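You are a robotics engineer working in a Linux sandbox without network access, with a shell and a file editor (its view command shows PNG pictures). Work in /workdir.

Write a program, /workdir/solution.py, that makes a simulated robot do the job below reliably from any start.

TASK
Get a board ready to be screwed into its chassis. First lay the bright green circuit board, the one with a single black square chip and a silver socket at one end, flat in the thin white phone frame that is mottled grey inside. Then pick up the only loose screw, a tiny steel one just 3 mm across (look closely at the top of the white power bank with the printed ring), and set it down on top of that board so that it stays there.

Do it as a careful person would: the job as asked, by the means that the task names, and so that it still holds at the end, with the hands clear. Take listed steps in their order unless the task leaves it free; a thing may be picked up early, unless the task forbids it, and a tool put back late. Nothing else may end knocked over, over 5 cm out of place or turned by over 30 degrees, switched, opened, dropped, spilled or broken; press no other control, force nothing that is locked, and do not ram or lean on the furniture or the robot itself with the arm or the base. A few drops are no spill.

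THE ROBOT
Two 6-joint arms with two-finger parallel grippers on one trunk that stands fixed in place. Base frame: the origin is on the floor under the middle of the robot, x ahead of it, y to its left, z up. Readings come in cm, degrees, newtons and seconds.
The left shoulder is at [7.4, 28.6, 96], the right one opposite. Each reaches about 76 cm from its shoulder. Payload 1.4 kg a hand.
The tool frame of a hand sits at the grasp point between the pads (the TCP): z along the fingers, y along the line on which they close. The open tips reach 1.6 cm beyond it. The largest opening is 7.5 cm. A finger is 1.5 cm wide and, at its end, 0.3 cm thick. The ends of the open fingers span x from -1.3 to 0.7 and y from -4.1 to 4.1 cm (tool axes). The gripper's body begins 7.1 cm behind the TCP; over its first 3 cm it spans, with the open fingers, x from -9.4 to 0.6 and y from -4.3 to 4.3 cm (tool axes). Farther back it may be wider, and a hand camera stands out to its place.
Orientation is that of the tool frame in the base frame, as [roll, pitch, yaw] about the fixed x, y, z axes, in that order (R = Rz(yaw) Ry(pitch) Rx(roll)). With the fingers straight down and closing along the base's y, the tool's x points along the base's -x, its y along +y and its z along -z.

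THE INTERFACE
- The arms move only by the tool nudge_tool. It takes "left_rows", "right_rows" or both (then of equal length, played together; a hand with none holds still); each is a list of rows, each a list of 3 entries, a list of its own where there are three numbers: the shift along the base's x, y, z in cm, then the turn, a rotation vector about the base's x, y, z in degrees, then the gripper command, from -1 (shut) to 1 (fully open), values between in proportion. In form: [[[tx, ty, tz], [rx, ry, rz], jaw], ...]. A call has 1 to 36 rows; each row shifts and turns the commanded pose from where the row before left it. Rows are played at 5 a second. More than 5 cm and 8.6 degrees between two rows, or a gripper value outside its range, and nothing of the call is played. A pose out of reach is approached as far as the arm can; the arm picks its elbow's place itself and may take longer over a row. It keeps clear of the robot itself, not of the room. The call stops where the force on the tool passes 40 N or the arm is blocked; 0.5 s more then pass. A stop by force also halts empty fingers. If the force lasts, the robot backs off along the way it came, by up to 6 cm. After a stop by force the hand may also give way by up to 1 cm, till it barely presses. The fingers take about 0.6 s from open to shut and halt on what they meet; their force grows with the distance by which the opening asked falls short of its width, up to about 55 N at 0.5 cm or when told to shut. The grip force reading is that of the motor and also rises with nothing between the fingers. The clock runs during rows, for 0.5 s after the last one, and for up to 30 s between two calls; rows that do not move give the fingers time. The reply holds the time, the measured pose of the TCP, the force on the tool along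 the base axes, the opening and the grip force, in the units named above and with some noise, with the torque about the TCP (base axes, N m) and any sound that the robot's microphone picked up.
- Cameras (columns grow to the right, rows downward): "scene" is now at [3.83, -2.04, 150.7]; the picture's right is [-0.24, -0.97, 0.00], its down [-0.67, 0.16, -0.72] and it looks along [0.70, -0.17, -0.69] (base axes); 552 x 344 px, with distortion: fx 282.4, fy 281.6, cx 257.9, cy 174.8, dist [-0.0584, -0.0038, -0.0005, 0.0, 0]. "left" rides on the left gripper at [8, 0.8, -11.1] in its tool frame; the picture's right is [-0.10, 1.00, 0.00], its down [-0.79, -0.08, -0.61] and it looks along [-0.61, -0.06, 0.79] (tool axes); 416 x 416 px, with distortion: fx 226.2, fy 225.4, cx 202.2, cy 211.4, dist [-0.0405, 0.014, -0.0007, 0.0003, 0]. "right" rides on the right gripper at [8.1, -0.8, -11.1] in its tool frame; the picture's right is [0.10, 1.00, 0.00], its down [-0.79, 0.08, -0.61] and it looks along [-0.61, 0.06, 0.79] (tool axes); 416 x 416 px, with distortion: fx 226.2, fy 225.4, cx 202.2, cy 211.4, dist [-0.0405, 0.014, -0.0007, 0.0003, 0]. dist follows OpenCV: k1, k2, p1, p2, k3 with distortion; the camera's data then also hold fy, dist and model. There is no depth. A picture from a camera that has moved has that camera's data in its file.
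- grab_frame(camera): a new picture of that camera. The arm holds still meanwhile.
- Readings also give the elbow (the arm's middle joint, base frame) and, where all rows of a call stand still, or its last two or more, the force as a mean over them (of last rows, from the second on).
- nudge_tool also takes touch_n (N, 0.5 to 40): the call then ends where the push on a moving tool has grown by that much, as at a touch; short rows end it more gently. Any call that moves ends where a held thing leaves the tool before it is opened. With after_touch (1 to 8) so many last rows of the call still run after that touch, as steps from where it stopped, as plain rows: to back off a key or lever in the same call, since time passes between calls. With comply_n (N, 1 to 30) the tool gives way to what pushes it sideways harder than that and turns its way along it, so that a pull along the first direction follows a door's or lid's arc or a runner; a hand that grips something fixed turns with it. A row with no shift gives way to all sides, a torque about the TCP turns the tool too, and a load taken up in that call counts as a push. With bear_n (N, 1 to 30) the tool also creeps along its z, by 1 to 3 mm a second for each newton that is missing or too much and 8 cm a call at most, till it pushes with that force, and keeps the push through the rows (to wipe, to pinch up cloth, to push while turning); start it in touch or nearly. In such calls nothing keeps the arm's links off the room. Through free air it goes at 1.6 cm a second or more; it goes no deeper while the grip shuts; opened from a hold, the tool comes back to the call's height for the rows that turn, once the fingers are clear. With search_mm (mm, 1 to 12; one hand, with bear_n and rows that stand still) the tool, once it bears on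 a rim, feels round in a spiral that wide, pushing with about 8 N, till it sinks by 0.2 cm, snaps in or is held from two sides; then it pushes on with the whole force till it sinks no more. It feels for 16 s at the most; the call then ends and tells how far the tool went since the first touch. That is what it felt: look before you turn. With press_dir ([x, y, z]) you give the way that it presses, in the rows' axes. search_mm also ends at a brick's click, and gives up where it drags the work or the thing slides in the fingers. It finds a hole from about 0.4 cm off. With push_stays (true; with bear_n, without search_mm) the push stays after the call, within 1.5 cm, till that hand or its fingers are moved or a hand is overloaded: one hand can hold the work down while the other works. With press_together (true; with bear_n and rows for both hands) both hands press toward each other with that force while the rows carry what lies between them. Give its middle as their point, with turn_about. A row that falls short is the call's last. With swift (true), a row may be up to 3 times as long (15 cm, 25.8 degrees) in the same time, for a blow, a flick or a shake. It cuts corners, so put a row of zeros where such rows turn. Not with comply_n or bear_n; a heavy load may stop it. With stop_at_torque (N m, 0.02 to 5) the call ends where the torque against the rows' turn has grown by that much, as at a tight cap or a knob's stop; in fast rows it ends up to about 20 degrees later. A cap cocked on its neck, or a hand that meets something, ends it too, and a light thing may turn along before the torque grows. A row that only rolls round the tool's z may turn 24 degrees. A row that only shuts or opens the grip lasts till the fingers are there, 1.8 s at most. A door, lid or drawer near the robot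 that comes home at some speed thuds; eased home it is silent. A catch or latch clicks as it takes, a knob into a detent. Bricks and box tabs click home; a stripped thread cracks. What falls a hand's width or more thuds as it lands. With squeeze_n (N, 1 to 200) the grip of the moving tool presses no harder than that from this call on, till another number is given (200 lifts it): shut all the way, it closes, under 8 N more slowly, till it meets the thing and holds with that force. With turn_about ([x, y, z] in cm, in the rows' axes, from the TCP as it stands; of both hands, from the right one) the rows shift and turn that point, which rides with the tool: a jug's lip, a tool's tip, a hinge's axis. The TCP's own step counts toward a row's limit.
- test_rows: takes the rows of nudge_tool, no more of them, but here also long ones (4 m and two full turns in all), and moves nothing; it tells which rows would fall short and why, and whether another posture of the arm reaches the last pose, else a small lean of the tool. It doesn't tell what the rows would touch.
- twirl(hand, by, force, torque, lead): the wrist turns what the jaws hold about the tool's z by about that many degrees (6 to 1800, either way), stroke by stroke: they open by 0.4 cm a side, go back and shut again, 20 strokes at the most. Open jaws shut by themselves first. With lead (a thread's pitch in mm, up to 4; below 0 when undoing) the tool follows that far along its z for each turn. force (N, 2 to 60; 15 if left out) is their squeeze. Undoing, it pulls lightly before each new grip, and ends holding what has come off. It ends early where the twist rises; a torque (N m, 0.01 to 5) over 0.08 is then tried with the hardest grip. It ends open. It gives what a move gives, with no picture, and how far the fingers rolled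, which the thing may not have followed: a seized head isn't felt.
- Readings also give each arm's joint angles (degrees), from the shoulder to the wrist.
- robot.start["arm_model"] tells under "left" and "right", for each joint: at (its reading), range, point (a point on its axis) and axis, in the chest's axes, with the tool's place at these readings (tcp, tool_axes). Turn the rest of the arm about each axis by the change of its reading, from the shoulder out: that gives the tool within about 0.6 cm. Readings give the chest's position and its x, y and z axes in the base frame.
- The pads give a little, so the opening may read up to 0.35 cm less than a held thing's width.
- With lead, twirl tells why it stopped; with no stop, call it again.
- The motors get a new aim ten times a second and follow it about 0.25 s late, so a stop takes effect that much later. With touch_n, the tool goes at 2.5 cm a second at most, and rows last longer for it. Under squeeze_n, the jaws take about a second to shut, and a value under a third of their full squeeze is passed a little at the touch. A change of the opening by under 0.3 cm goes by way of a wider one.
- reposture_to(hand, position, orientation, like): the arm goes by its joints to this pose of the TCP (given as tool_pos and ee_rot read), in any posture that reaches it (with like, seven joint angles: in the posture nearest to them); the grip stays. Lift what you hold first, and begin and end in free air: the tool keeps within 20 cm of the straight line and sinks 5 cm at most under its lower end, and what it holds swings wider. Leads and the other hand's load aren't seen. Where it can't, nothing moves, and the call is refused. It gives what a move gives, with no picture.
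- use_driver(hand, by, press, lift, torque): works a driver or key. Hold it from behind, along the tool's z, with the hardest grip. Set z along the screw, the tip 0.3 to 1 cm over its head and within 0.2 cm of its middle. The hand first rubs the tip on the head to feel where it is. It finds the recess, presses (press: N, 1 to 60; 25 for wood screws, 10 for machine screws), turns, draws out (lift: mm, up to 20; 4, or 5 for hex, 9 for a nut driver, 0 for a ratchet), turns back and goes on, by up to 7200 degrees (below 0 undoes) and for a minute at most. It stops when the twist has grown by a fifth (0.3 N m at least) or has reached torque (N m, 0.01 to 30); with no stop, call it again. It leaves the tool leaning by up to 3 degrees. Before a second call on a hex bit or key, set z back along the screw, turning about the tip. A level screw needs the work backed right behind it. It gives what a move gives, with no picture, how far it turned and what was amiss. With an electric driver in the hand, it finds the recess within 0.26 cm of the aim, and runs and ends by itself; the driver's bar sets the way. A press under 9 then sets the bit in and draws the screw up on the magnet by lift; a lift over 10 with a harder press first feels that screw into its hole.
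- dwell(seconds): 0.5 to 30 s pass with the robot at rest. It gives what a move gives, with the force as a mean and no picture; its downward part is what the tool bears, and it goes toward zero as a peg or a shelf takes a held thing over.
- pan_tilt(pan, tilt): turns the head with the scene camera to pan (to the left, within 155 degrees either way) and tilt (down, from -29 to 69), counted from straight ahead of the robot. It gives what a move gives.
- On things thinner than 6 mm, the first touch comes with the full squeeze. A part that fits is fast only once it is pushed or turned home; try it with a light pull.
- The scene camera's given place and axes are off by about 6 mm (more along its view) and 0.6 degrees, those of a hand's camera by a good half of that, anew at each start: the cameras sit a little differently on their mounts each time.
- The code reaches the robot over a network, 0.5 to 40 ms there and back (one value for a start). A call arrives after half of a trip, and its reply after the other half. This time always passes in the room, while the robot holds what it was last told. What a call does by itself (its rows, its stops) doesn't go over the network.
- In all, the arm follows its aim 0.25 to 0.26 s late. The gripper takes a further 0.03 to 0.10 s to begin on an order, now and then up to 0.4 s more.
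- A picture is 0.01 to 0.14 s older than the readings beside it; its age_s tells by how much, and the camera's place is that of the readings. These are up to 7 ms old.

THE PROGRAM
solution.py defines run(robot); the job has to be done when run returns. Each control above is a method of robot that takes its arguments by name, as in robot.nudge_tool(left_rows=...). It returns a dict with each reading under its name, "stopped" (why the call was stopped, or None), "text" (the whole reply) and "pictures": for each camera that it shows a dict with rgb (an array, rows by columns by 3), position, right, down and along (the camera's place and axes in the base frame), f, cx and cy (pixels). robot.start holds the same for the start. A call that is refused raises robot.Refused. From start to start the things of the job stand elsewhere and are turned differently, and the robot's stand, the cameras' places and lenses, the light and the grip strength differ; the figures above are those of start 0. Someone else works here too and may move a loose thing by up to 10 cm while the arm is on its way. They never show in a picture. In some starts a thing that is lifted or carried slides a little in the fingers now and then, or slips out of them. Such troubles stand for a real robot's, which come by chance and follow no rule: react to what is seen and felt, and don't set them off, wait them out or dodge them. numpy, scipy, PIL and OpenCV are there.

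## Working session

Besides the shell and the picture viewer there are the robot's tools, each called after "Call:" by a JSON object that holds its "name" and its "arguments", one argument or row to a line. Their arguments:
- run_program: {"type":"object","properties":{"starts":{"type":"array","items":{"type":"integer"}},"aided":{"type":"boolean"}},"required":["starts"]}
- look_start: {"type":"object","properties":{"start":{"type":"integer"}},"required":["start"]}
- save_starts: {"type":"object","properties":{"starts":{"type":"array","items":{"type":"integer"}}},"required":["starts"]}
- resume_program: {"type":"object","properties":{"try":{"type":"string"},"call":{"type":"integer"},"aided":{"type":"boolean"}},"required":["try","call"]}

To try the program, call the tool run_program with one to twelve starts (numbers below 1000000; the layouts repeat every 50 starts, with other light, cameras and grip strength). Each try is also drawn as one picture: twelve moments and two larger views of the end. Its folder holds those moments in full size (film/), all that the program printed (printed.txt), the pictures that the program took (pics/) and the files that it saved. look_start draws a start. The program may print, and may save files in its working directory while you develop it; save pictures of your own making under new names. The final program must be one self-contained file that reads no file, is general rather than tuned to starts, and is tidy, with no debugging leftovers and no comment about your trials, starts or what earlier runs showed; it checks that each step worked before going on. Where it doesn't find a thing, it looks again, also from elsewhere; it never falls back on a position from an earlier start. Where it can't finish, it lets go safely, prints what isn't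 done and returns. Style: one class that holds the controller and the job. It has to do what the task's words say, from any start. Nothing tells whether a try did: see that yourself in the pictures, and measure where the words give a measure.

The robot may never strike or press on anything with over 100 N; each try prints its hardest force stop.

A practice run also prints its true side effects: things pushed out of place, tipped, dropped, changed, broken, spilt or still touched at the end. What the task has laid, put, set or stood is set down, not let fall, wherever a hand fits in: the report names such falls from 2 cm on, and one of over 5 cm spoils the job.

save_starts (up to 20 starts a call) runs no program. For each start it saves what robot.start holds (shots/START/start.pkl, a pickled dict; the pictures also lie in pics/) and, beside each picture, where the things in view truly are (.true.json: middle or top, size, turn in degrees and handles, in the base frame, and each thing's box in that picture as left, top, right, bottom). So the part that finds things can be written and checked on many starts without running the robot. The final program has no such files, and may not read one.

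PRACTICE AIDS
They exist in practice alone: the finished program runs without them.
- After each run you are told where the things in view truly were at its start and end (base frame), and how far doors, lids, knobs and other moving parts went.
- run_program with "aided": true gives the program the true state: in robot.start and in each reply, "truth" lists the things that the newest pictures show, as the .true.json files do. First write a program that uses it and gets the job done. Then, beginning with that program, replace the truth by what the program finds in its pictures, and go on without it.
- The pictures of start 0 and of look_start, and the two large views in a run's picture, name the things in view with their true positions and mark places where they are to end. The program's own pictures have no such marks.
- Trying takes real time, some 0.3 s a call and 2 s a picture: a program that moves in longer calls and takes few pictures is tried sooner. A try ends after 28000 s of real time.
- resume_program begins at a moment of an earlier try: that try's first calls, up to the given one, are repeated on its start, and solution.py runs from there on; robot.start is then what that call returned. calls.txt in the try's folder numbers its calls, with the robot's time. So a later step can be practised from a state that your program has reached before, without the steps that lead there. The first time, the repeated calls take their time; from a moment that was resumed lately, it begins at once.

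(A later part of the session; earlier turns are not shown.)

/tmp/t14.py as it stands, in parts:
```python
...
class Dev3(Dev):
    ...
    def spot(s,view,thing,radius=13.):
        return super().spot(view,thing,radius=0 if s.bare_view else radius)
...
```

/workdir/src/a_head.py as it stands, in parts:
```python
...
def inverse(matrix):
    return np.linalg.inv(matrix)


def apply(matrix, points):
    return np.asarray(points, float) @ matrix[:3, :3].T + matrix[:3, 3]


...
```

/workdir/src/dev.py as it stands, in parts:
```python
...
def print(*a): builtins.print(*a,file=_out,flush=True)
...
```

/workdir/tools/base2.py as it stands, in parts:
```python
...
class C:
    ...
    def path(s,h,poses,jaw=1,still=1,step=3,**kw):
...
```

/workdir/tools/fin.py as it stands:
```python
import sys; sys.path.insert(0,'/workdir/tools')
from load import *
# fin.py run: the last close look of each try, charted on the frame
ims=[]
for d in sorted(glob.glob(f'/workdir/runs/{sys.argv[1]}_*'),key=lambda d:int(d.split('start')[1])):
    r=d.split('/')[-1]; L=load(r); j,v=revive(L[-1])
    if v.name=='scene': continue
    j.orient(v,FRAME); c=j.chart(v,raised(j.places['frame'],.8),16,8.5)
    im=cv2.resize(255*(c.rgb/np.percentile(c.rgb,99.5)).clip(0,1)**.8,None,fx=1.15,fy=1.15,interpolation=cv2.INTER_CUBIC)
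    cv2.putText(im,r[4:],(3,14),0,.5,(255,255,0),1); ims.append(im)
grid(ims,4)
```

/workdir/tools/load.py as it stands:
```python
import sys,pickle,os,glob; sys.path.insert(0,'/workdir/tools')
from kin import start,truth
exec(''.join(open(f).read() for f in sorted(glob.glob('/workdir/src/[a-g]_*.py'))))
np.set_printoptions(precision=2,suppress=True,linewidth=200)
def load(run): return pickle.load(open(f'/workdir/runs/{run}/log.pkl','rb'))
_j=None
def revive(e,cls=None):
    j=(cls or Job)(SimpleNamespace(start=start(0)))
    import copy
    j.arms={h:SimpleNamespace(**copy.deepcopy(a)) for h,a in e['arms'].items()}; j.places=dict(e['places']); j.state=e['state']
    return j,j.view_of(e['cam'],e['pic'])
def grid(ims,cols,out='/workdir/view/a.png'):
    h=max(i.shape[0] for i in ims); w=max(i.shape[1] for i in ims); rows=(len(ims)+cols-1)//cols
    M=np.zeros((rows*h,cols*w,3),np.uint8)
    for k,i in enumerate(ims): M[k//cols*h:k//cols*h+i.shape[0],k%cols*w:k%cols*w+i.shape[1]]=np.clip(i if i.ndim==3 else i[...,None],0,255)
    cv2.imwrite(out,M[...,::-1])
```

Call:
{"name": "run_program", "arguments": {
  "starts": [6,10,12,13,24,25,28,29,101,102,103,104],
  "aided": true
}}

```text
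start 6: the program ran to its end; ended at 349 s after 184 calls; force stops 0; side effects: none; picture: runs/042_start6/film.png
truly, at the start (base frame, cm): charging board middle [47.6, -18.7, 76.3], turned -64.0 degrees; white phone frame middle [64.8, -8.8, 76.3], turned -108.0 degrees; power bank button middle [50.4, 6.9, 77.9], slid to -0.0 (shut 0.0, open 0.2); wireless power bank middle [47.9, 15.0, 76.9], turned 0.0 degrees
truly, at the end (base frame, cm): charging board middle [64.6, -8.7, 76.9], turned -109.0 degrees; white phone frame middle [64.8, -8.8, 76.3], turned -108.0 degrees; wireless power bank middle [47.8, 14.9, 76.9], turned 0.0 degrees; power bank button middle [50.3, 6.8, 77.9], slid to -0.0 (shut 0.0, open 0.2)
truly, parts that move: power bank button slides from 0 (shut) to 2 (open) mm: -0 at the start, -0 to -0 on the way, -0 at the end; hot plate dial turns from -50 (shut) to 50 (open) degrees: -50 at the start, -50 to -50 on the way, -50 at the end; hot plate power button slides from 0 (shut) to 2 (open) mm: -0 at the start, -0 to -0 on the way, -0 at the end; charger lid turns from 0 (shut) to 105 (open) degrees: -0 at the start, -0 to -0 on the way, -0 at the end; charger power button slides from 0 (shut) to 2 (open) mm: -0 at the start, -0 to -0 on the way, -0 at the end

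start 10: the program ran to its end; ended at 270 s after 139 calls; force stops 0; side effects: none; picture: runs/042_start10/film.png
truly, at the start (base frame, cm): charging board middle [42.5, -17.8, 76.3], turned 171.0 degrees; white phone frame middle [69.4, -8.6, 76.3], turned -107.0 degrees; wireless power bank middle [52.9, 15.0, 76.9], turned 0.0 degrees; power bank button middle [55.4, 6.9, 77.9], slid to -0.0 (shut 0.0, open 0.2)
truly, at the end (base frame, cm): charging board middle [69.3, -8.9, 76.9], turned -107.0 degrees; white phone frame middle [69.4, -8.6, 76.3], turned -107.0 degrees; wireless power bank middle [52.9, 15.0, 76.9], turned 0.0 degrees
truly, parts that move: power bank button slides from 0 (shut) to 2 (open) mm: -0 at the start, -0 to -0 on the way, -0 at the end; hot plate dial turns from -50 (shut) to 50 (open) degrees: -50 at the start, -50 to -50 on the way, -50 at the end; charger lid turns from 0 (shut) to 105 (open) degrees: -0 at the start, -0 to -0 on the way, -0 at the end; hot plate power button slides from 0 (shut) to 2 (open) mm: -0 at the start, -0 to -0 on the way, -0 at the end; charger power button slides from 0 (shut) to 2 (open) mm: -0 at the start, -0 to -0 on the way, -0 at the end

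start 12: the program ran to its end; ended at 386 s after 204 calls; force stops 0; side effects: none; picture: runs/042_start12/film.png
truly, at the start (base frame, cm): charging board middle [52.3, -21.3, 76.3], turned 74.0 degrees; white phone frame middle [68.0, -17.9, 76.3], turned 133.0 degrees; wireless power bank middle [52.9, 10.0, 76.9], turned 0.0 degrees; power bank button middle [55.4, 1.9, 77.9], slid to -0.0 (shut 0.0, open 0.2)
truly, at the end (base frame, cm): charging board middle [68.2, -18.2, 76.9], turned 136.0 degrees; white phone frame middle [68.0, -17.9, 76.3], turned 133.0 degrees; wireless power bank middle [52.9, 10.0, 76.9], turned 0.0 degrees
truly, parts that move: power bank button slides from 0 (shut) to 2 (open) mm: -0 at the start, -0 to -0 on the way, -0 at the end; hot plate dial turns from -50 (shut) to 50 (open) degrees: -50 at the start, -50 to -50 on the way, -50 at the end; charger lid turns from 0 (shut) to 105 (open) degrees: -0 at the start, -0 to -0 on the way, -0 at the end; charger power button slides from 0 (shut) to 2 (open) mm: -0 at the start, -0 to -0 on the way, -0 at the end; hot plate power button slides from 0 (shut) to 2 (open) mm: -0 at the start, -0 to -0 on the way, -0 at the end

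start 13: the program ran to its end; ended at 496 s after 275 calls; force stops 0; side effects: none; picture: runs/042_start13/film.png
truly, at the start (base frame, cm): charging board middle [48.6, -29.5, 76.3], turned -152.0 degrees; white phone frame middle [66.5, -6.5, 76.3], turned 87.0 degrees; power bank button middle [50.4, 6.9, 77.9], slid to -0.0 (shut 0.0, open 0.2); wireless power bank middle [47.9, 15.0, 76.9], turned 0.0 degrees; red opened phone middle [68.5, 7.0, 76.4], turned -90.0 degrees
truly, at the end (base frame, cm): charging board middle [66.4, -7.0, 76.9], turned -94.0 degrees; white phone frame middle [66.5, -6.4, 76.3], turned 88.0 degrees; wireless power bank middle [47.8, 14.9, 76.9], turned 0.0 degrees; power bank button middle [50.3, 6.8, 77.9], slid to -0.0 (shut 0.0, open 0.2)
truly, parts that move: power bank button slides from 0 (shut) to 2 (open) mm: -0 at the start, -0 to -0 on the way, -0 at the end; hot plate dial turns from -50 (shut) to 50 (open) degrees: -50 at the start, -50 to -50 on the way, -50 at the end; hot plate power button slides from 0 (shut) to 2 (open) mm: -0 at the start, -0 to -0 on the way, -0 at the end; charger lid turns from 0 (shut) to 105 (open) degrees: -0 at the start, -0 to -0 on the way, -0 at the end; alcohol spray bottle trigger turns from 0 (shut) to 20 (open) degrees: -0 at the start, -0 to -0 on the way, -0 at the end; charger power button slides from 0 (shut) to 2 (open) mm: -0 at the start, -0 to -0 on the way, -0 at the end

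start 24: the program ran to its end; ended at 252 s after 140 calls; force stops 0; side effects: none; picture: runs/042_start24/film.png
truly, at the start (base frame, cm): charging board middle [37.6, -15.4, 76.3], turned -170.0 degrees; white phone frame middle [61.6, -11.4, 76.3], turned -66.0 degrees; wireless power bank middle [47.9, 10.0, 76.9], turned 0.0 degrees; power bank button middle [50.4, 1.9, 77.9], slid to -0.0 (shut 0.0, open 0.2); red opened phone middle [68.5, 2.0, 76.4], turned -90.0 degrees
truly, at the end (base frame, cm): charging board middle [62.0, -11.5, 76.9], turned 115.0 degrees; white phone frame middle [61.6, -11.4, 76.3], turned -66.0 degrees; wireless power bank middle [47.9, 10.0, 76.9], turned 0.0 degrees
truly, parts that move: power bank button slides from 0 (shut) to 2 (open) mm: -0 at the start, -0 to -0 on the way, -0 at the end; hot plate dial turns from -50 (shut) to 50 (open) degrees: -50 at the start, -50 to -50 on the way, -50 at the end; hot plate power button slides from 0 (shut) to 2 (open) mm: -0 at the start, -0 to -0 on the way, -0 at the end; charger lid turns from 0 (shut) to 105 (open) degrees: -0 at the start, -0 to -0 on the way, -0 at the end; charger power button slides from 0 (shut) to 2 (open) mm: -0 at the start, -0 to -0 on the way, -0 at the end; alcohol spray bottle trigger turns from 0 (shut) to 20 (open) degrees: -0 at the start, -0 to -0 on the way, -0 at the end

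start 25: the program ran to its end; ended at 226 s after 122 calls; force stops 0; side effects: none; picture: runs/042_start25/film.png
truly, at the start (base frame, cm): charging board middle [36.0, -20.6, 76.3], turned 142.0 degrees; white phone frame middle [41.7, -6.8, 76.3], turned -23.0 degrees; power bank button middle [45.4, 6.9, 77.9], slid to -0.0 (shut 0.0, open 0.2); wireless power bank middle [42.9, 15.0, 76.9], turned 0.0 degrees; red opened phone middle [63.5, 7.0, 76.4], turned -90.0 degrees
truly, at the end (base frame, cm): charging board middle [41.6, -6.6, 76.9], turned 158.0 degrees; white phone frame middle [41.7, -6.8, 76.3], turned -23.0 degrees; wireless power bank middle [42.8, 14.9, 76.9], turned 0.0 degrees
truly, parts that move: power bank button slides from 0 (shut) to 2 (open) mm: -0 at the start, -0 to -0 on the way, -0 at the end; hot plate dial turns from -50 (shut) to 50 (open) degrees: -50 at the start, -50 to -50 on the way, -50 at the end; hot plate power button slides from 0 (shut) to 2 (open) mm: -0 at the start, -0 to -0 on the way, -0 at the end

start 28: the program ran to its end; ended at 332 s after 181 calls; force stops 0; side effects: none; picture: runs/042_start28/film.png
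truly, at the start (base frame, cm): charging board middle [43.9, -26.6, 76.3], turned 20.0 degrees; white phone frame middle [60.8, -11.9, 76.3], turned -158.0 degrees; wireless power bank middle [47.9, 10.0, 76.9], turned 0.0 degrees; power bank button middle [50.4, 1.9, 77.9], slid to -0.0 (shut 0.0, open 0.2); red opened phone middle [68.5, 2.0, 76.4], turned -90.0 degrees
truly, at the end (base frame, cm): charging board middle [60.7, -12.4, 76.9], turned -157.0 degrees; white phone frame middle [60.8, -11.9, 76.3], turned -158.0 degrees; wireless power bank middle [47.9, 9.9, 76.9], turned 0.0 degrees
truly, parts that move: power bank button slides from 0 (shut) to 2 (open) mm: -0 at the start, -0 to -0 on the way, -0 at the end; hot plate dial turns from -50 (shut) to 50 (open) degrees: -50 at the start, -50 to -50 on the way, -50 at the end; charger lid turns from 0 (shut) to 105 (open) degrees: -0 at the start, -0 to -0 on the way, -0 at the end; hot plate power button slides from 0 (shut) to 2 (open) mm: -0 at the start, -0 to -0 on the way, -0 at the end; charger power button slides from 0 (shut) to 2 (open) mm: -0 at the start, -0 to -0 on the way, -0 at the end; alcohol spray bottle trigger turns from 0 (shut) to 20 (open) degrees: -0 at the start, -0 to -0 on the way, -0 at the end

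start 29: the program ran to its end; ended at 250 s after 142 calls; force stops 0; side effects: none; picture: runs/042_start29/film.png
truly, at the start (base frame, cm): charging board middle [46.3, -14.5, 76.3], turned 179.0 degrees; white phone frame middle [64.1, -10.8, 76.3], turned -9.0 degrees; wireless power bank middle [52.9, 10.0, 76.9], turned 0.0 degrees; power bank button middle [55.4, 1.9, 77.9], slid to -0.0 (shut 0.0, open 0.2)
truly, at the end (base frame, cm): charging board middle [64.1, -19.8, 76.9], turned 171.0 degrees; white phone frame middle [63.9, -20.0, 76.3], turned -8.0 degrees; wireless power bank middle [52.9, 9.9, 76.9], turned 0.0 degrees
truly, parts that move: power bank button slides from 0 (shut) to 2 (open) mm: -0 at the start, -0 to -0 on the way, -0 at the end; hot plate dial turns from -50 (shut) to 50 (open) degrees: -50 at the start, -50 to -50 on the way, -50 at the end; charger lid turns from 0 (shut) to 105 (open) degrees: -0 at the start, -0 to -0 on the way, -0 at the end; hot plate power button slides from 0 (shut) to 2 (open) mm: -0 at the start, -0 to -0 on the way, -0 at the end; charger power button slides from 0 (shut) to 2 (open) mm: -0 at the start, -0 to -0 on the way, -0 at the end

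start 101: the program ran to its end; ended at 1076 s after 589 calls; force stops 0; side effects: none; picture: runs/042_start101/film.png
truly, at the start (base frame, cm): charging board middle [37.3, -7.1, 76.3], turned -167.0 degrees; white phone frame middle [53.7, -0.2, 76.3], turned -36.0 degrees; wireless power bank middle [42.9, 20.0, 76.9], turned 0.0 degrees; power bank button middle [45.4, 11.9, 77.9], slid to -0.0 (shut 0.0, open 0.2); red opened phone middle [63.5, 12.0, 76.4], turned -90.0 degrees
truly, at the end (base frame, cm): charging board middle [53.6, -0.2, 76.9], turned 145.0 degrees; white phone frame middle [53.7, -0.2, 76.3], turned -36.0 degrees; wireless power bank middle [42.9, 19.9, 76.9], turned 0.0 degrees; power bank button middle [45.4, 11.8, 77.9], slid to -0.0 (shut 0.0, open 0.2)
truly, parts that move: power bank button slides from 0 (shut) to 2 (open) mm: -0 at the start, -0 to -0 on the way, -0 at the end; hot plate dial turns from -50 (shut) to 50 (open) degrees: -50 at the start, -50 to -50 on the way, -50 at the end; charger lid turns from 0 (shut) to 105 (open) degrees: -0 at the start, -0 to -0 on the way, -0 at the end; hot plate power button slides from 0 (shut) to 2 (open) mm: -0 at the start, -0 to -0 on the way, -0 at the end; charger power button slides from 0 (shut) to 2 (open) mm: -0 at the start, -0 to -0 on the way, -0 at the end; alcohol spray bottle trigger turns from 0 (shut) to 20 (open) degrees: -0 at the start, -0 to -0 on the way, -0 at the end; right mat lid turns from 0 (shut) to 142 (open) degrees: -0 at the start, -0 to -0 on the way, -0 at the end

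start 102: the program ran to its end; ended at 389 s after 205 calls; force stops 0; side effects: none; picture: runs/042_start102/film.png
truly, at the start (base frame, cm): charging board middle [43.8, -22.4, 76.3], turned 109.0 degrees; white phone frame middle [56.0, -8.0, 76.3], turned 145.0 degrees; wireless power bank middle [52.9, 15.0, 76.9], turned 0.0 degrees; power bank button middle [55.4, 6.9, 77.9], slid to -0.0 (shut 0.0, open 0.2)
truly, at the end (base frame, cm): charging board middle [56.6, -8.2, 76.9], turned 145.0 degrees; white phone frame middle [56.0, -8.0, 76.3], turned 145.0 degrees; wireless power bank middle [52.9, 14.9, 76.9], turned 0.0 degrees
truly, parts that move: power bank button slides from 0 (shut) to 2 (open) mm: -0 at the start, -0 to -0 on the way, -0 at the end; hot plate dial turns from -50 (shut) to 50 (open) degrees: -50 at the start, -50 to -50 on the way, -50 at the end; charger lid turns from 0 (shut) to 105 (open) degrees: -0 at the start, -0 to -0 on the way, -0 at the end; hot plate power button slides from 0 (shut) to 2 (open) mm: -0 at the start, -0 to -0 on the way, -0 at the end; charger power button slides from 0 (shut) to 2 (open) mm: -0 at the start, -0 to -0 on the way, -0 at the end

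start 103: the program ran to its end; ended at 203 s after 106 calls; force stops 0; side effects: none; picture: runs/042_start103/film.png
truly, at the start (base frame, cm): charging board middle [49.6, -23.9, 76.3], turned 64.0 degrees; white phone frame middle [55.8, -5.2, 76.3], turned 153.0 degrees; power bank button middle [50.4, 6.9, 77.9], slid to -0.0 (shut 0.0, open 0.2); wireless power bank middle [47.9, 15.0, 76.9], turned 0.0 degrees
truly, at the end (base frame, cm): charging board middle [47.2, -6.3, 76.9], turned 156.0 degrees; white phone frame middle [47.2, -6.6, 76.3], turned 155.0 degrees; wireless power bank middle [47.9, 14.9, 76.9], turned 0.0 degrees
truly, parts that move: power bank button slides from 0 (shut) to 2 (open) mm: -0 at the start, -0 to -0 on the way, -0 at the end; hot plate dial turns from -50 (shut) to 50 (open) degrees: -50 at the start, -50 to -50 on the way, -50 at the end; hot plate power button slides from 0 (shut) to 2 (open) mm: -0 at the start, -0 to -0 on the way, -0 at the end; charger lid turns from 0 (shut) to 105 (open) degrees: -0 at the start, -0 to -0 on the way, -0 at the end; charger power button slides from 0 (shut) to 2 (open) mm: -0 at the start, -0 to -0 on the way, -0 at the end

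start 104: the program ran to its end; ended at 206 s after 102 calls; force stops 0; side effects: none; picture: runs/042_start104/film.png
truly, at the start (base frame, cm): charging board middle [53.5, -16.9, 76.3], turned -58.0 degrees; white phone frame middle [62.5, -3.6, 76.3], turned -16.0 degrees; wireless power bank middle [52.9, 15.0, 76.9], turned 0.0 degrees; power bank button middle [55.4, 6.9, 77.9], slid to -0.0 (shut 0.0, open 0.2)
truly, at the end (base frame, cm): charging board middle [62.9, -3.4, 76.9], turned -16.0 degrees; white phone frame middle [62.5, -3.8, 76.3], turned -16.0 degrees; wireless power bank middle [52.9, 14.9, 76.9], turned 0.0 degrees
truly, parts that move: power bank button slides from 0 (shut) to 2 (open) mm: -0 at the start, -0 to -0 on the way, -0 at the end; hot plate dial turns from -50 (shut) to 50 (open) degrees: -50 at the start, -50 to -50 on the way, -50 at the end; hot plate power button slides from 0 (shut) to 2 (open) mm: -0 at the start, -0 to -0 on the way, -0 at the end; charger lid turns from 0 (shut) to 105 (open) degrees: -0 at the start, -0 to -0 on the way, -0 at the end; alcohol spray bottle trigger turns from 0 (shut) to 20 (open) degrees: -0 at the start, -0 to -0 on the way, -0 at the end
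```

```bash
cd /workdir; python3 tools/res.py 042 v; python3 tools/fin.py 042
```

```text
042_start6 board -0.0 -0.2 0.6 yaw -1 | screw -19.1 -23.9 1.0 tilt 0 at look 21/33 t=341
    FOUND [48.12 17.43 77.8 ] power bank | PLAN left power bank ((-16, 6, 0), 0) 2.3s | PICKED lean 8 l op 0.0 39.5  136.5 | FOUND [48.38 17.59 77.8 ] power bank | PLAN left power bank ((-16, 6, 0), 0) 2.5s | PICKED lean 8 l op 0.25 8.5  217.0 | FOUND [43.39 -1.9  76.  ] None | PLAN right board ((2, 0, 0.16), 40) 2.2s | PICKED lean 8 r op 0.21 19.9  291.4 | !: the screw keeps ending up elsewhere. | FOUND [ 65.85 -10.22  76.16] board
042_start10 board 0.3 -0.0 0.6 yaw 0 | screw -19.9 -23.2 1.0 tilt 0 at look 10/24 t=262
    FOUND [52.92 16.37 77.8 ] power bank | PLAN left power bank ((-14, 6, 0), 0) 3.1s | PICKED lean 10 l op 0.23 12.3  151.9 | FOUND [47.65  1.53 76.  ] None | PLAN right board ((2, 0, 0.16), 44) 2.9s | PICKED lean 12 r op 0.0 51.4  221.9 | FOUND [ 69.92 -10.17  76.16] board
042_start12 board -0.4 0.1 0.6 yaw 3 | screw 0.9 -1.2 0.0 tilt 0 at look 34/34 t=378
    FOUND [53.21 12.54 77.8 ] power bank | PLAN left power bank ((-14, 6, 0), 0) 2.0s | PICKED lean 16 l op 0.0 33.4  146.0 | FOUND [53.46 12.57 77.8 ] power bank | PLAN left power bank ((-14, 6, 0), 0) 2.1s | PICKED lean 18 l op 0.0 42.2  240.9 | FOUND [47.37 -4.44 76.  ] None | PLAN right board ((2, 0, 0.16), 36) 1.8s | PICKED lean 8 r op 0.23 9.2  328.1 | !: the screw keeps ending up elsewhere. | FOUND [ 68.65 -16.88  76.16] board
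042_start13 board -0.6 0.1 0.6 yaw -2 | screw -5.6 -23.9 -0.8 tilt 0 at look 42/46 t=488
    !: the right hand stopped: stopped in row 21 (right hand): the held thing left the tool; t | !: the right hand stopped: stopped in row 8 (right hand): the held thing left the tool; th | FOUND [47.88 16.19 77.8 ] power bank | PLAN left power bank ((-14, 6, 0), 0) 3.2s | PICKED lean 8 l op 0.06 5.8  302.4 | FOUND [42.74  1.11 76.  ] None | PLAN right board ((2, 0, 0.16), 38) 3.4s | PICKED lean 8 r op 0.0 50.0  449.8 | FOUND [66.91 -8.21 76.16] board
042_start24 board 0.3 0.3 0.6 yaw 1 | screw 16.5 16.8 -0.8 tilt 0 at look 20/23 t=244
    FOUND [48.09 12.36 77.8 ] power bank | PLAN left power bank ((-14, 6, 0), 0) 1.9s | PICKED lean 8 l op 0.05 11.3  134.9 | FOUND [40.21 -4.09 76.  ] None | PLAN right board ((2, 0, 0.16), 32) 2.0s | PICKED lean 8 r op 0.09 5.6  210.2 | FOUND [63.03 -9.88 76.16] board
042_start25 board -0.2 0.1 0.6 yaw 1 | screw 7.6 -22.3 1.0 tilt 0 at look 21/25 t=218
    !: the right hand's camera doesn't find the board. | FOUND [43.02 16.74 77.8 ] power bank | PLAN left board ((2, 0, 0.16), 8) 0.9s | PICKED lean 8 l op 0.09 5.2  176.0 | FOUND [39.59 -4.77 76.16] board
042_start28 board 0.3 0.4 0.6 yaw 1 | screw 2.2 -27.4 1.0 tilt 0 at look 22/33 t=324
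    FOUND [48.08 11.66 77.8 ] power bank | PLAN left board ((2.1, -1.2, 0.16), 46) 3.0s | !: the fingers missed the screw. | FOUND [48.06 11.48 77.8 ] power bank | PLAN left board ((2.1, -1.2, 0.16), 46) 2.9s | PICKED lean 10 l op 0.0 55.1  276.2 | FOUND [ 59.83 -11.24  76.16] board
042_start29 board 0.2 0.2 0.6 yaw -1 | screw 18.4 -12.6 -0.8 tilt 0 at look 20/25 t=242
    FOUND [52.97 11.55 77.8 ] power bank | PLAN left power bank ((-14, 6, 0), 0) 1.4s | PICKED lean 16 l op 0.0 56.7  132.5 | FOUND [47.93 -4.18 76.  ] None | PLAN right board ((2, 0, 0.16), 28) 1.3s | PICKED lean 8 r op 0.09 6.0  207.4 | FOUND [ 63.14 -19.5   76.16] board
042_start101 board -0.1 -0.1 0.6 yaw 1 | screw 0.9 0.0 0.0 tilt 0 at look 32/241 t=1070
    FOUND [42.98 21.2  77.8 ] power bank | PLAN left board ((2, 0, 0.16), 16) 1.4s | PICKED lean 8 l op 0.0 54.7  144.5 | FOUND [45.75 24.71 77.8 ] power bank | PLAN left board ((2, 0, 0.16), 16) 1.6s | !: the screw is no longer where it was. | FOUND [45.79 24.7  77.8 ] power bank | PLAN left board ((2, 0, 0.16), 16) 1.4s | !: the screw is no longer where it was. | !: the screw is nowhere to be seen. | !: the screw is nowhere to be seen. | !: the screw is nowhere to be seen. | !: the screw is nowhere to be seen. | FOUND [45.74 24.75 77.8 ] power bank | PLAN left board ((2, 0, 0.16), 16) 1.4s | !: the screw is no longer where it was. | !: the screw is nowhere to be seen. | !: the screw is nowhere to be seen. | Not done: the screw isn't set on the board.
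042_start102 board -0.6 -0.2 0.6 yaw 0 | screw 17.3 -18.5 1.0 tilt 0 at look 37/40 t=381
    !: the frame is no longer where it was. | FOUND [53.07 17.62 77.8 ] power bank | PLAN left board ((2, 0, 0.16), 36) 2.4s | PICKED lean 14 l op 0.0 21.4  213.7 | FOUND [53.18 17.66 77.8 ] power bank | PLAN left board ((2, 0, 0.16), 36) 2.5s | PICKED lean 14 l op 0.25 10.8  336.5 | FOUND [55.65 -5.95 76.16] board
042_start103 board 0.1 -0.3 0.6 yaw 1 | screw 8.8 -21.5 1.0 tilt 0 at look 17/20 t=195
    FOUND [48.15 17.13 77.8 ] power bank | PLAN left board ((2, 0, 0.16), 18) 1.1s | PICKED lean 8 l op 0.0 57.4  151.7 | FOUND [45.76 -5.38 76.16] board
042_start104 board 0.3 0.5 0.6 yaw 0 | screw -15.2 16.8 1.0 tilt 0 at look 14/18 t=198
    FOUND [53.02 16.65 77.8 ] power bank | PLAN left board ((0, 0, 0.16), 44) 5.0s | PICKED lean 10 l op 0.09 4.5  148.7 | FOUND [63.92 -3.78 76.16] board
```

View /workdir/view/a.png

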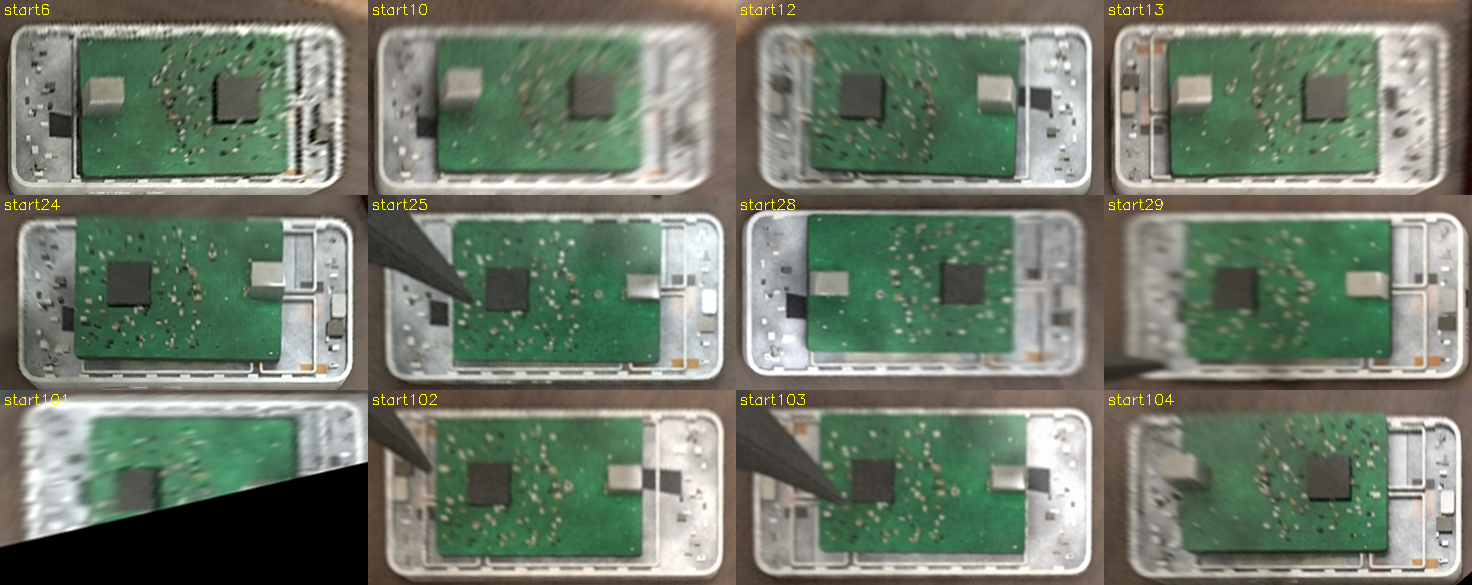

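```bash
cd /workdir; grep -n "specks board" runs/042_start101/out.txt | head -12; python3 - <<'E'
import glob,re,numpy as np,pickle
for d in sorted(glob.glob('runs/042_*'),key=lambda d:int(d.split('start')[1])):
    o=open(d+'/out.txt').read().splitlines()
    r=[i for i,l in enumerate(o) if 'jaw 0.7' in l][-1]
    land=[l for l in o[:r] if 'landed miss' in l][-1]
    sp=[l for l in o[r:] if 'specks board' in l]
    L=pickle.load(open(d+'/log.pkl','rb'))
    print(d[9:],re.sub(r' lag.*','',land).strip(),'|',sp[0].split('board')[1][:60] if sp else None)
E
```

```text
92:    specks board 3.0@[51.9  1.3] 2.5@[53.3 -3.1] 2.4@[51.8 -0.6]
219:    specks board 2.1@[51.8  1.3] 2.0@[51.7 -0.7] 1.9@[55.7 -4.4]
304:    specks board 3.2@[55.7 -4.4] 2.6@[51.8  1.2] 2.5@[54.2 -1.9]
376:    specks board 3.0@[55.7 -4.5] 2.0@[52.8 -2.5] 1.4@[51.8  1.2]
447:    specks board 2.6@[57.7 -1.5] 2.3@[51.7 -0.7] 2.1@[55.7 -4.4]
520:    specks board 1.7@[55.7 -4.4] 0.9@[57.6 -1.4] 0.8@[51.8  1.3]
595:    specks board 2.8@[55.7 -4.4] 2.7@[51.8  1.2] 2.0@[56.  -2.2]
680:    specks board 2.9@[51.8  1.3] 2.8@[55.7 -4.4] 2.1@[51.7 -0.7]
752:    specks board 3.0@[53.  -1.2] 2.8@[51.8  1.3] 2.0@[58.  -1.6]
start6 landed miss [0.32 0.43 0.04] [ 0.4 -1.  -0.2] r true [ 65.56 -10.45  77.18] |  15.3@[ 65.8 -10.2] 2.7@[67.3 -9.8] 2.0@[64.2 -4.5]
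start10 landed miss [ 0.47 -0.02 -0.22] [ 0.5 -1.6  0.1] r true [ 69.7  -10.68  76.93] |  11.2@[ 69.9 -10.2] 1.4@[71.8 -9.6] 1.3@[68.5 -8.5]
start12 landed miss [0.23 0.18 0.1 ] [ 0.1 -0.3  0.3] r true [ 67.54 -16.81  77.21] |  14.2@[ 68.6 -16.9] 1.9@[ 72.4 -20.1] 1.8@[ 70.1 -17. ]
start13 landed miss [ 0.05 -0.22  0.01] [-0.  -0.2 -0.2] r true [66.7  -8.21 77.12] |  17.1@[66.9 -8.2] 1.2@[67.4 -3.1] 1.1@[68.7 -5.4]
start24 landed miss [0.66 0.05 0.05] [ 0.3 -0.6 -0.1] r true [ 62.79 -10.22  77.13] |  18.4@[63.  -9.9] 3.9@[ 65.3 -12.8] 2.2@[ 61.  -10.3]
start25 landed miss [ 0.06 -0.05  0.14] [-0.   0.2  0.1] l true [39.91 -6.13 77.  ] |  14.2@[39.6 -4.8] 1.5@[45.2 -6.6] 1.4@[45.7 -4.9]
start28 landed miss [ 0.41 -0.38 -0.07] [-0.6 -0.8  0.3] l true [ 58.88 -13.47  77.13] |  17.9@[ 59.8 -11.3] 1.1@[ 57.1 -10.8] 1.0@[ 62.  -10.8]
start29 landed miss [ 0.26  0.22 -0.07] [ 0.3 -0.6  0.1] r true [ 63.   -19.57  77.  ] |  13.6@[ 63.1 -19.5] 2.0@[ 65.3 -19.2] 1.5@[ 63.3 -21.8]
start101 landed miss [ 0.49 -0.32 -0.01] [-0.8 -1.   0. ] l true [52.78 -1.04 76.94] |  3.0@[51.9  1.3] 2.5@[53.3 -3.1] 2.4@[51.8 -0.6]
start102 landed miss [ 0.29 -0.24  0.09] [-0.3 -0.8 -0. ] l true [55.87 -7.1  77.23] |  17.1@[55.7 -5.9] 3.5@[58.4 -6.1] 1.2@[58.7 -9.5]
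start103 landed miss [ 0.19 -0.29  0.15] [-0.3 -0.4 -0.3] l true [45.92 -5.89 77.11] |  17.2@[45.8 -5.4] 1.9@[50.1 -7.6] 0.5@[50.  -9.4]
start104 landed miss [ 0.33 -0.23 -0.03] [-0.6 -0.8  0.1] l true [63.43 -4.27 77.16] |  9.3@[63.9 -3.8] 2.6@[64.4 -1.3] 1.4@[61.5 -0.6]
```

```bash
cd /workdir; cat tools/load.py; for s in 6 12 102 28; do echo == $s; grep -E "jaw 0.0|jaw 0.9|PICKED|sighted miss|PLAN|screw\[" runs/042_start$s/out.txt | sed -n '/PLAN/,$p' | cut -c1-190 | head -24; done
```

```text
import sys,pickle,os,glob; sys.path.insert(0,'/workdir/tools')
from kin import start,truth
exec(''.join(open(f).read() for f in sorted(glob.glob('/workdir/src/[a-g]_*.py'))))
np.set_printoptions(precision=2,suppress=True,linewidth=200)
def load(run): return pickle.load(open(f'/workdir/runs/{run}/log.pkl','rb'))
_j=None
def revive(e,cls=None):
    j=(cls or Job)(SimpleNamespace(start=start(0)))
    import copy
    j.arms={h:SimpleNamespace(**copy.deepcopy(a)) for h,a in e['arms'].items()}; j.places=dict(e['places']); j.state=e['state']
    return j,j.view_of(e['cam'],e['pic'])
def grid(ims,cols,out='/workdir/view/a.png'):
    h=max(i.shape[0] for i in ims); w=max(i.shape[1] for i in ims); rows=(len(ims)+cols-1)//cols
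    M=np.zeros((rows*h,cols*w,3),np.uint8)
    for k,i in enumerate(ims): M[k//cols*h:k//cols*h+i.shape[0],k%cols*w:k%cols*w+i.shape[1]]=np.clip(i if i.ndim==3 else i[...,None],0,255)
    cv2.imwrite(out,M[...,::-1])
== 6
PLAN left power bank ((-16, 6, 0), 0) 2.3s
    sighted miss [-0.53  0.12 -0.21]
    sighted miss [-0.01  0.   -0.3 ]
    jaw 0.9 l true [47.99 17.35 78.16] lag [0.22 0.03 0.49] [-0.  -0.5 -0.1] F [0.43, -0.23, 1.26] op 0.94 0.1  133.7
    jaw 0.0 l true [48.05 17.42 78.3 ] lag [0.28 0.09 0.63] [ 0.1 -0.7 -0.1] F [0.22, 0.23, 1.81] op 0.0 39.8  135.0
    PICKED lean 8 l true [48.61 17.28 79.66] lag [-0.27  0.1  -0.64] [0.2 0.9 0.1] F [-1.3, -0.3, -0.6] op 0.0 39.5  136.5
  look#18 left t=180 board[64.6, -8.7, 76.9]/-109.0/0 screw[48.2, 17.2, 77.9]/-84.0/0
PLAN left power bank ((-16, 6, 0), 0) 2.5s
  look#21 left t=199 board[64.6, -8.7, 76.9]/-109.0/0 screw[48.2, 17.2, 77.9]/-84.0/0
    sighted miss [-0.55  0.18 -0.17]
    sighted miss [-0.02  0.03 -0.29]
    jaw 0.9 l true [48.42 17.58 78.16] lag [0.3  0.05 0.46] [ 0.1 -0.8  0. ] F [-2.25, 0.71, 1.66] op 0.84 0.0  214.2
    jaw 0.0 l true [48.41 17.56 78.16] lag [0.29 0.03 0.46] [ 0.1 -0.7 -0.1] F [-5.33, 1.43, 1.02] op 0.25 9.0  215.5
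    PICKED lean 8 l true [48.97 17.43 79.4 ] lag [-0.33  0.13 -0.9 ] [0.3 1.1 0.1] F [2.9, -0.8, -1.2] op 0.25 8.5  217.0
PLAN right board ((2, 0, 0.16), 40) 2.2s
    sighted miss [-1.22 -0.16 -0.93]
    sighted miss [-0.35  0.01 -0.99]
    sighted miss [-0.08 -0.06 -1.03]
    jaw 0.9 r true [43.03 -2.16 77.16] lag [0.21 0.18 0.52] [ 0.3 -0.8 -0.1] F [0.85, 0.26, 2.06] op 1.15 0.1  288.4
    jaw 0.0 r true [42.99 -2.11 77.14] lag [0.17 0.23 0.5 ] [ 0.3 -0.8 -0.1] F [2.66, 1.83, 2.43] op 0.21 19.9  289.7
    PICKED lean 8 r true [43.66 -1.54 79.25] lag [-0.44 -0.28 -1.04] [-0.7  1.1  0. ] F [7.0, 5.8, -2.1] op 0.21 19.9  291.4
== 12
PLAN left power bank ((-14, 6, 0), 0) 2.0s
    sighted miss [-0.15  0.28 -0.06]
    sighted miss [ 0.02  0.03 -0.08]
    jaw 0.9 l true [53.3  11.83 78.05] lag [ 0.33 -0.07  0.57] [-0.3 -0.8  0.1] F [-2.58, 1.14, 1.36] op 0.99 0.1  143.4
    jaw 0.0 l true [53.38 11.82 78.3 ] lag [ 0.41 -0.08  0.82] [-0.4 -1.   0.1] F [-4.46, 1.71, 1.46] op 0.0 33.3  144.5
    PICKED lean 16 l true [53.68 11.79 79.29] lag [-0.39  0.24 -1.01] [0.5 1.2 0.1] F [0.8, -0.4, -2.3] op 0.0 33.4  146.0
  look#19 left t=193 board[68.0, -18.0, 76.9]/135.0/0 screw[53.1, 11.9, 77.9]/-83.0/0
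PLAN left power bank ((-14, 6, 0), 0) 2.1s
    sighted miss [-0.43  0.23  0.04]
    sighted miss [ 0.11  0.11 -0.13]
    jaw 0.9 l true [53.6  11.97 78.07] lag [ 0.37 -0.14  0.56] [-0.3 -1.  -0.1] F [-0.05, -0.09, 1.99] op 1.01 0.1  238.1
    jaw 0.0 l true [53.59 11.98 78.14] lag [ 0.36 -0.13  0.64] [-0.3 -1.1 -0.1] F [1.12, -0.31, 2.93] op 0.0 40.5  239.4
    PICKED lean 18 l true [53.93 11.87 78.93] lag [-0.4   0.17 -1.37] [0.4 1.4 0.1] F [0.8, -0.5, -1.9] op 0.0 42.2  240.9
PLAN right board ((2, 0, 0.16), 36) 1.8s
  look#28 right t=302 board[68.0, -18.0, 76.9]/135.0/0 screw[47.6, -4.1, 76.1]/-94.0/0
    sighted miss [-0.24  0.08 -0.18]
  look#29 right t=322 board[68.0, -18.0, 76.9]/135.0/0 screw[47.6, -4.1, 76.1]/-94.0/0
    sighted miss [ 0.14 -0.08 -0.21]
    jaw 0.9 r true [47.45 -4.45 76.26] lag [0.12 0.   0.56] [ 0.2 -0.3  0. ] F [0.86, 0.49, 1.15] op 0.87 0.1  324.4
    jaw 0.0 r true [47.5  -4.49 76.32] lag [ 0.17 -0.04  0.62] [ 0.1 -0.2  0. ] F [-0.01, -0.15, 1.34] op 0.23 8.8  326.0
    PICKED lean 8 r true [48.54 -3.83 79.4 ] lag [-0.43 -0.19 -0.9 ] [-0.8  1.3 -0. ] F [-1.1, -0.6, -2.6] op 0.23 9.2  328.1
  look#34 right t=378 board[68.2, -18.2, 76.9]/136.0/0 screw[68.4, -16.7, 76.9]/-132.0/0
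== 102
PLAN left board ((2, 0, 0.16), 36) 2.4s
  look#22 left t=187 board[56.3, -8.0, 76.9]/145.0/0 screw[52.9, 16.9, 77.9]/-90.0/0
    sighted miss [-0.5   0.26 -0.11]
    sighted miss [ 0.01 -0.01 -0.15]
    jaw 0.9 l true [52.98 17.11 78.06] lag [0.16 0.02 0.54] [-0.  -0.4  0. ] F [-3.9, 1.0, 1.23] op 1.05 0.7  210.8
    jaw 0.0 l true [53.19 17.13 78.23] lag [0.37 0.03 0.71] [-0.1 -1.1  0. ] F [-1.15, 0.45, 1.41] op 0.0 21.2  212.2
    PICKED lean 14 l true [53.6  17.02 79.59] lag [-0.36  0.08 -0.71] [0.3 0.9 0. ] F [6.1, -1.3, -1.9] op 0.0 21.4  213.7
  look#29 left t=264 board[56.6, -8.2, 76.9]/145.0/0 screw[53.0, 16.9, 77.9]/-85.0/0
  look#30 right t=276 board[56.6, -8.2, 76.9]/145.0/0 screw[53.0, 16.9, 77.9]/-85.0/0
  look#32 left t=290 board[56.6, -8.2, 76.9]/145.0/0 screw[53.0, 16.9, 77.9]/-85.0/0
PLAN left board ((2, 0, 0.16), 36) 2.5s
  look#36 left t=314 board[56.6, -8.2, 76.9]/145.0/0 screw[53.0, 16.9, 77.9]/-85.0/0
    sighted miss [-0.33  0.24 -0.01]
  look#37 left t=331 board[56.6, -8.2, 76.9]/145.0/0 screw[53.0, 16.9, 77.9]/-85.0/0
    sighted miss [-0.12  0.05 -0.07]
    jaw 0.9 l true [53.29 17.33 78.05] lag [0.31 0.11 0.51] [ 0.3 -0.6  0.2] F [-0.91, 0.29, 1.57] op 0.84 0.1  333.6
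    jaw 0.0 l true [53.48 17.31 78.05] lag [0.5  0.1  0.51] [ 0.2 -1.1  0.1] F [3.3, -0.69, 1.79] op 0.25 11.0  335.0
    PICKED lean 14 l true [53.94 17.24 79.35] lag [-0.38  0.14 -0.95] [0.4 1.1 0.1] F [6.4, -1.9, -0.8] op 0.25 10.8  336.5
== 28
PLAN left board ((2.1, -1.2, 0.16), 46) 3.0s
    sighted miss [-0.35  0.24 -0.23]
    sighted miss [-0.26 -0.01 -0.31]
    sighted miss [-0.11  0.13 -0.3 ]
    jaw 0.9 l true [48.23 11.26 78.2 ] lag [0.31 0.03 0.52] [-0.  -0.8 -0. ] F [-1.45, 0.87, 1.67] op 0.77 0.1  166.3
    sighted miss [-0.09  0.04 -0.29]
    jaw 0.9 l true [48.18 11.1  78.2 ] lag [0.2  0.04 0.5 ] [ 0.  -0.7  0.2] F [1.77, -0.44, 1.81] op 0.82 0.6  179.7
    jaw 0.0 l true [48.36 11.02 78.47] lag [ 0.38 -0.03  0.78] [-0.1 -1.1  0.2] F [0.97, -0.16, 1.98] op 0.03 0.1  181.0
  look#22 left t=211 board[60.8, -12.2, 76.9]/-158.0/0 screw[48.0, 12.0, 77.9]/-92.0/0
PLAN left board ((2.1, -1.2, 0.16), 46) 2.9s
    sighted miss [-0.44  0.25 -0.27]
    sighted miss [-0.27  0.04 -0.31]
    sighted miss [ 0.02 -0.01 -0.39]
    jaw 0.9 l true [48.08 11.16 78.25] lag [ 0.04 -0.06  0.52] [-0.2 -0.3 -0. ] F [-2.67, 1.19, 1.22] op 0.87 0.1  273.6
    jaw 0.0 l true [48.09 11.17 78.24] lag [ 0.05 -0.05  0.51] [-0.1 -0.2 -0. ] F [-4.6, 1.81, 1.56] op 0.0 54.7  274.7
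    PICKED lean 10 l true [48.43 10.96 79.35] lag [-0.42  0.11 -0.95] [ 0.7  1.3 -0.1] F [1.2, -0.1, -1.7] op 0.0 55.1  276.2
```

```bash
cd /workdir; cat > tools/putpos.py <<'E'
import sys; sys.path.insert(0,'/workdir/tools')
from load import *
import re
for run in sys.argv[1:]:
  for d in sorted(glob.glob(f'/workdir/runs/{run}_*'),key=lambda d:int(d.split('start')[1])):
    o=open(d+'/out.txt').read().splitlines()
    f=[i for i,l in enumerate(o) if l.startswith('FOUND') and l.endswith('board')]
    if not f: continue
    p=[i for i,l in enumerate(o[:f[-1]]) if l.startswith('PLAN')][-1]
    m=re.match(r'PLAN (\w+) board \((\(.*?\)), (\d+)',o[p])
    if not m: continue
    L=load(d.split('/')[-1]); e=L[-1]; b=e['places']['board']
    k=int(re.findall(r'look#(\d+)',' '.join(o[:f[-1]]))[-1]); 
    b=L[k+1]['places']['board'] if k+1<len(L) else b
    S=np.array([float(x) for x in o[f[-1]].split('[')[1].split(']')[0].split()]); spot=np.array(eval(m[2]))
    sh=np.array([7.4,28.6 if m[1]=='left' else -28.6]); u=S[:2]-sh; u/=np.linalg.norm(u)
    dlt=(S-apply(b,spot))[:2]
    land=[l for l in o[p:f[-1]] if 'landed miss' in l][-1]; ms=np.array([float(x) for x in land.split('[')[1].split(']')[0].split()])
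    print(d[14:],m[1][0],'lean',m[3],'spot',spot[:2],'at',apply(inverse(b),S)[:2].round(1),'out %.2f side %.2f'%(dlt@u,np.cross(u,dlt)),'miss out %.2f side %.2f z %.2f'%(ms[:2]@u,np.cross(u,ms[:2]),ms[2]))
E
python3 tools/putpos.py 042 033 031 2>&1 | grep -v Warn; sed -n '/PICKED/,$p' runs/042_start101/out.txt | head -30 | cut -c1-200
```

```text
  print(d[14:],m[1][0],'lean',m[3],'spot',spot[:2],'at',apply(inverse(b),S)[:2].round(1),'out %.2f side %.2f'%(dlt@u,np.cross(u,dlt)),'miss out %.2f side %.2f z %.2f'%(ms[:2]@u,np.cross(u,ms[:2]),ms[2]))
042_start6 r lean 40 spot [2. 0.] at [1.3 1. ] out 1.20 side 0.09 miss out 0.43 side 0.31 z 0.04
042_start10 r lean 44 spot [2. 0.] at [1.6 0.9] out 1.02 side -0.09 miss out 0.45 side -0.15 z -0.22
042_start12 r lean 36 spot [2. 0.] at [ 0.9 -1.2] out 1.61 side -0.23 miss out 0.26 side 0.13 z 0.10
042_start13 r lean 38 spot [2. 0.] at [1.9 0.6] out 0.61 side -0.21 miss out -0.02 side -0.22 z 0.01
042_start24 r lean 32 spot [2. 0.] at [ 1.5 -1.5] out 1.52 side -0.26 miss out 0.64 side -0.16 z 0.05
042_start25 l lean 8 spot [2. 0.] at [1.8 0.2] out 0.20 side -0.09 miss out 0.08 side 0.01 z 0.14
042_start28 l lean 46 spot [ 2.1 -1.2] at [ 1.4 -0.5] out 0.97 side 0.17 miss out 0.56 side -0.05 z -0.07
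042_start29 r lean 28 spot [2. 0.] at [ 1.1 -0.2] out 0.88 side -0.05 miss out 0.29 side 0.18 z -0.07
042_start102 l lean 36 spot [2. 0.] at [1.3 0.1] out 0.69 side -0.08 miss out 0.38 side -0.03 z 0.09
042_start103 l lean 18 spot [2. 0.] at [1.5 0.4] out 0.63 side -0.26 miss out 0.33 side -0.09 z 0.15
042_start104 l lean 44 spot [0. 0.] at [ 0.9 -0.3] out 0.93 side -0.11 miss out 0.40 side -0.04 z -0.03
033_start6 r lean 44 spot [2. 0.] at [1.9 0.2] out 0.25 side 0.03 miss out 0.09 side 0.01 z 0.01
033_start9 l lean 42 spot [2. 0.] at [1.3 0.2] out 0.73 side -0.13 miss out 0.24 side 0.02 z 0.03
033_start12 r lean 32 spot [2. 0.] at [ 1.9 -0.5] out 0.41 side 0.21 miss out 0.47 side 0.46 z 0.12
033_start13 r lean 36 spot [ 2.1 -1.2] at [ 1.8 -0.3] out 0.92 side -0.06 miss out 0.38 side -0.09 z -0.01
033_start19 r lean 34 spot [2.1 1.2] at [1.9 0.8] out 0.35 side -0.24 miss out -0.15 side -0.13 z 0.06
033_start24 r lean 30 spot [2. 0.] at [ 1.7 -0.2] out 0.23 side -0.22 miss out -0.19 side 0.04 z 0.06
033_start25 l lean 22 spot [2. 0.] at [1.8 0.4] out 0.34 side -0.29 miss out -0.08 side -0.06 z 0.07
033_start27 l lean 40 spot [2. 0.] at [1.3 0.5] out 0.86 side -0.08 miss out 0.44 side 0.04 z -0.06
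033_start28 r lean 18 spot [2. 0.] at [1.5 0.3] out 0.52 side -0.27 miss out 0.55 side -0.22 z -0.10
033_start32 r lean 34 spot [2. 0.] at [ 1.9 -0.1] out 0.13 side 0.05 miss out -0.28 side 0.14 z -0.02
031_start0 r lean 36 spot [2. 0.] at [2.  0.3] out 0.22 side -0.22 miss out 0.46 side -0.20 z 0.03
031_start2 l lean 34 spot [2. 0.] at [ 1.4 -0.2] out 0.55 side 0.19 miss out 0.36 side 0.04 z 0.14
031_start4 l lean 44 spot [0. 0.] at [ 0.5 -0.1] out 0.47 side -0.04 miss out 0.01 side -0.00 z 0.08
031_start7 r lean 42 spot [2. 0.] at [1.5 1. ] out 1.13 side 0.12 miss out 0.53 side -0.01 z 0.04
031_start11 l lean 46 spot [0. 0.] at [0.4 0.4] out 0.59 side 0.08 miss out 0.47 side -0.06 z 0.06
031_start16 l lean 38 spot [2. 0.] at [1.4 0.6] out 0.81 side -0.09 miss out 0.54 side 0.08 z 0.02
031_start21 l lean 32 spot [2. 0.] at [1.6 1.4] out 0.71 side 1.29 miss out 0.38 side 0.22 z 0.09
031_start22 l lean 26 spot [2. 0.] at [1.6 0.6] out 0.65 side 0.01 miss out 0.57 side 0.15 z 0.01
031_start35 r lean 20 spot [ 2.1 -1.2] at [ 2.2 -0.6] out 0.59 side -0.10 miss out 0.37 side 0.10 z 0.01
    PICKED lean 8 l true [43.92 21.36 79.73] lag [-0.29  0.11 -0.57] [0.3 0.8 0.1] F [1.5, -0.6, -1.5] op 0.0 54.7  144.5
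  look#16 left t=150 board[53.5, -0.2, 76.9]/145.0/0
    spot frame [53.82 -1.74 76.  ] 144.6 err [ 2.9   3.92  0.   -0.86] q [33.2 60.1 51.3 44.3 89.8  0.1]
    poised l true [52.69 -1.   78.45] lag [ 0.06 -0.06  0.3 ] [-0.2 -0.3  0.1] F [-0.2, 0.7, 0.4] op 0.0 54.0  154.0
    trace z-floor/aim-floor 2.22/1.60 1.67/1.25 1.59/0.90 1.61/0.55 1.56/0.20 1.52/-0.15 1.68/0.93 1.63/0.68 1.63/0.43 1.62/0.18 1.59/-0.07
    down l true [52.78 -1.04 76.94] lag [ 0.77 -0.51  1.65] [-1.4 -2.1 -0.1] F [-5.5, 3.5, 2.3] op 0.0 54.7  164.6
    landed miss [ 0.49 -0.32 -0.01] [-0.8 -1.   0. ] l true [52.78 -1.04 76.94] lag [ 0.77 -0.51  1.65] [-1.4 -2.1 -0.1] F [-5.5, 3.5, 2.3] op 0.0 54.7  164.6
    jaw 0.7 l true [52.97 -1.12 77.13] lag [0.01 0.   0.01] [ 0.  0. -0.] F [0.5, -1.7, 0.8] op 0.7 0.1  167.6
  look#17 left t=171 board[53.6, -0.2, 76.9]/145.0/0
    spot frame [53.88 -1.55 76.  ] 144.7 err [ 3.16  4.02  0.   -1.  ] q [33.4 53.5 54.7 45.6 89.8  0.2]
    seated True [0.12 0.05 0.6 ] 0.6007163376949354
    specks board 3.0@[51.9  1.3] 2.5@[53.3 -3.1] 2.4@[51.8 -0.6]
    jaw 7.5 l true [52.31 -0.65 83.58] lag [-0.16  0.19 -0.87] [0.4 0.7 0.2] F [7.63, -5.1, 0.26] op 7.49 0.1  173.0
  look#18 right t=185 board[53.6, -0.2, 76.9]/145.0/0
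    spot frame [53.73  0.16 76.  ] 142.9 err [-2.2  -0.52  0.   -0.33] q [30.5 58.2 44.2 58.9 87.4 -0.3]
    specks wood 1.5@[48.4 -3.2] 1.5@[49.5 -7.1] 1.1@[59.1 -7.3]
  look#19 right t=188 board[53.6, -0.2, 76.9]/145.0/0
    spot frame [53.51 -0.21 76.  ] 143.2 err [-2.72 -0.55  0.   -0.39] q [37.9 35.3 87.  39.8 87.9 -0.2]
    specks wood 2.5@[48.4 -2.5] 1.1@[46.9 -7.5] 1.1@[35. -1.]
  look#20 right t=191 board[53.6, -0.2, 76.9]/145.0/0
    spot frame [54.13 -0.2  76.  ] 142.6 err [-2.42  0.32  0.   -0.11] q [20.1 43.4 71.3 46.5 87.8 -0.4]
    specks wood 2.3@[ 55.  -16.4] 1.4@[ 59.3 -14.5] 1.4@[51.3 -7.2]
  look#21 left t=201 board[53.6, -0.2, 76.9]/145.0/0
    spot power bank [43.04 19.11 76.  ] 90.0 err [ 2.51  3.34  0.   -0.74] q [22.4 41.  75.4 41.1 88.4 -0.6]
    spot frame [53.93 -1.27 76.  ] 144.9 err [ 1.95  4.42  0.   -0.62] q [22.4 41.  75.4 41.1 88.4 -0.6]
    specks wood 2.4@[53.2  5.9] 2.2@[50. 15.] 2.0@[49.   8.9]
  look#22 right t=213 board[53.6, -0.2, 76.9]/145.0/0 screw[52.8, 0.3, 76.9]/-99.0/0
    spot frame [53.87  0.41 76.  ] 143.1 err [-2.31 -0.06  0.   -0.32] q [25.7 60.1 47.  37.9 87.6  0.5]
    specks wood 1.3@[63.9  5.5] 1.1@[66.3 -5.2] 1.0@[66.1  3.8]
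  look#23 left t=222 board[53.6, -0.2, 76.9]/145.0/0 screw[52.8, 0.3, 76.9]/-99.0/0
```

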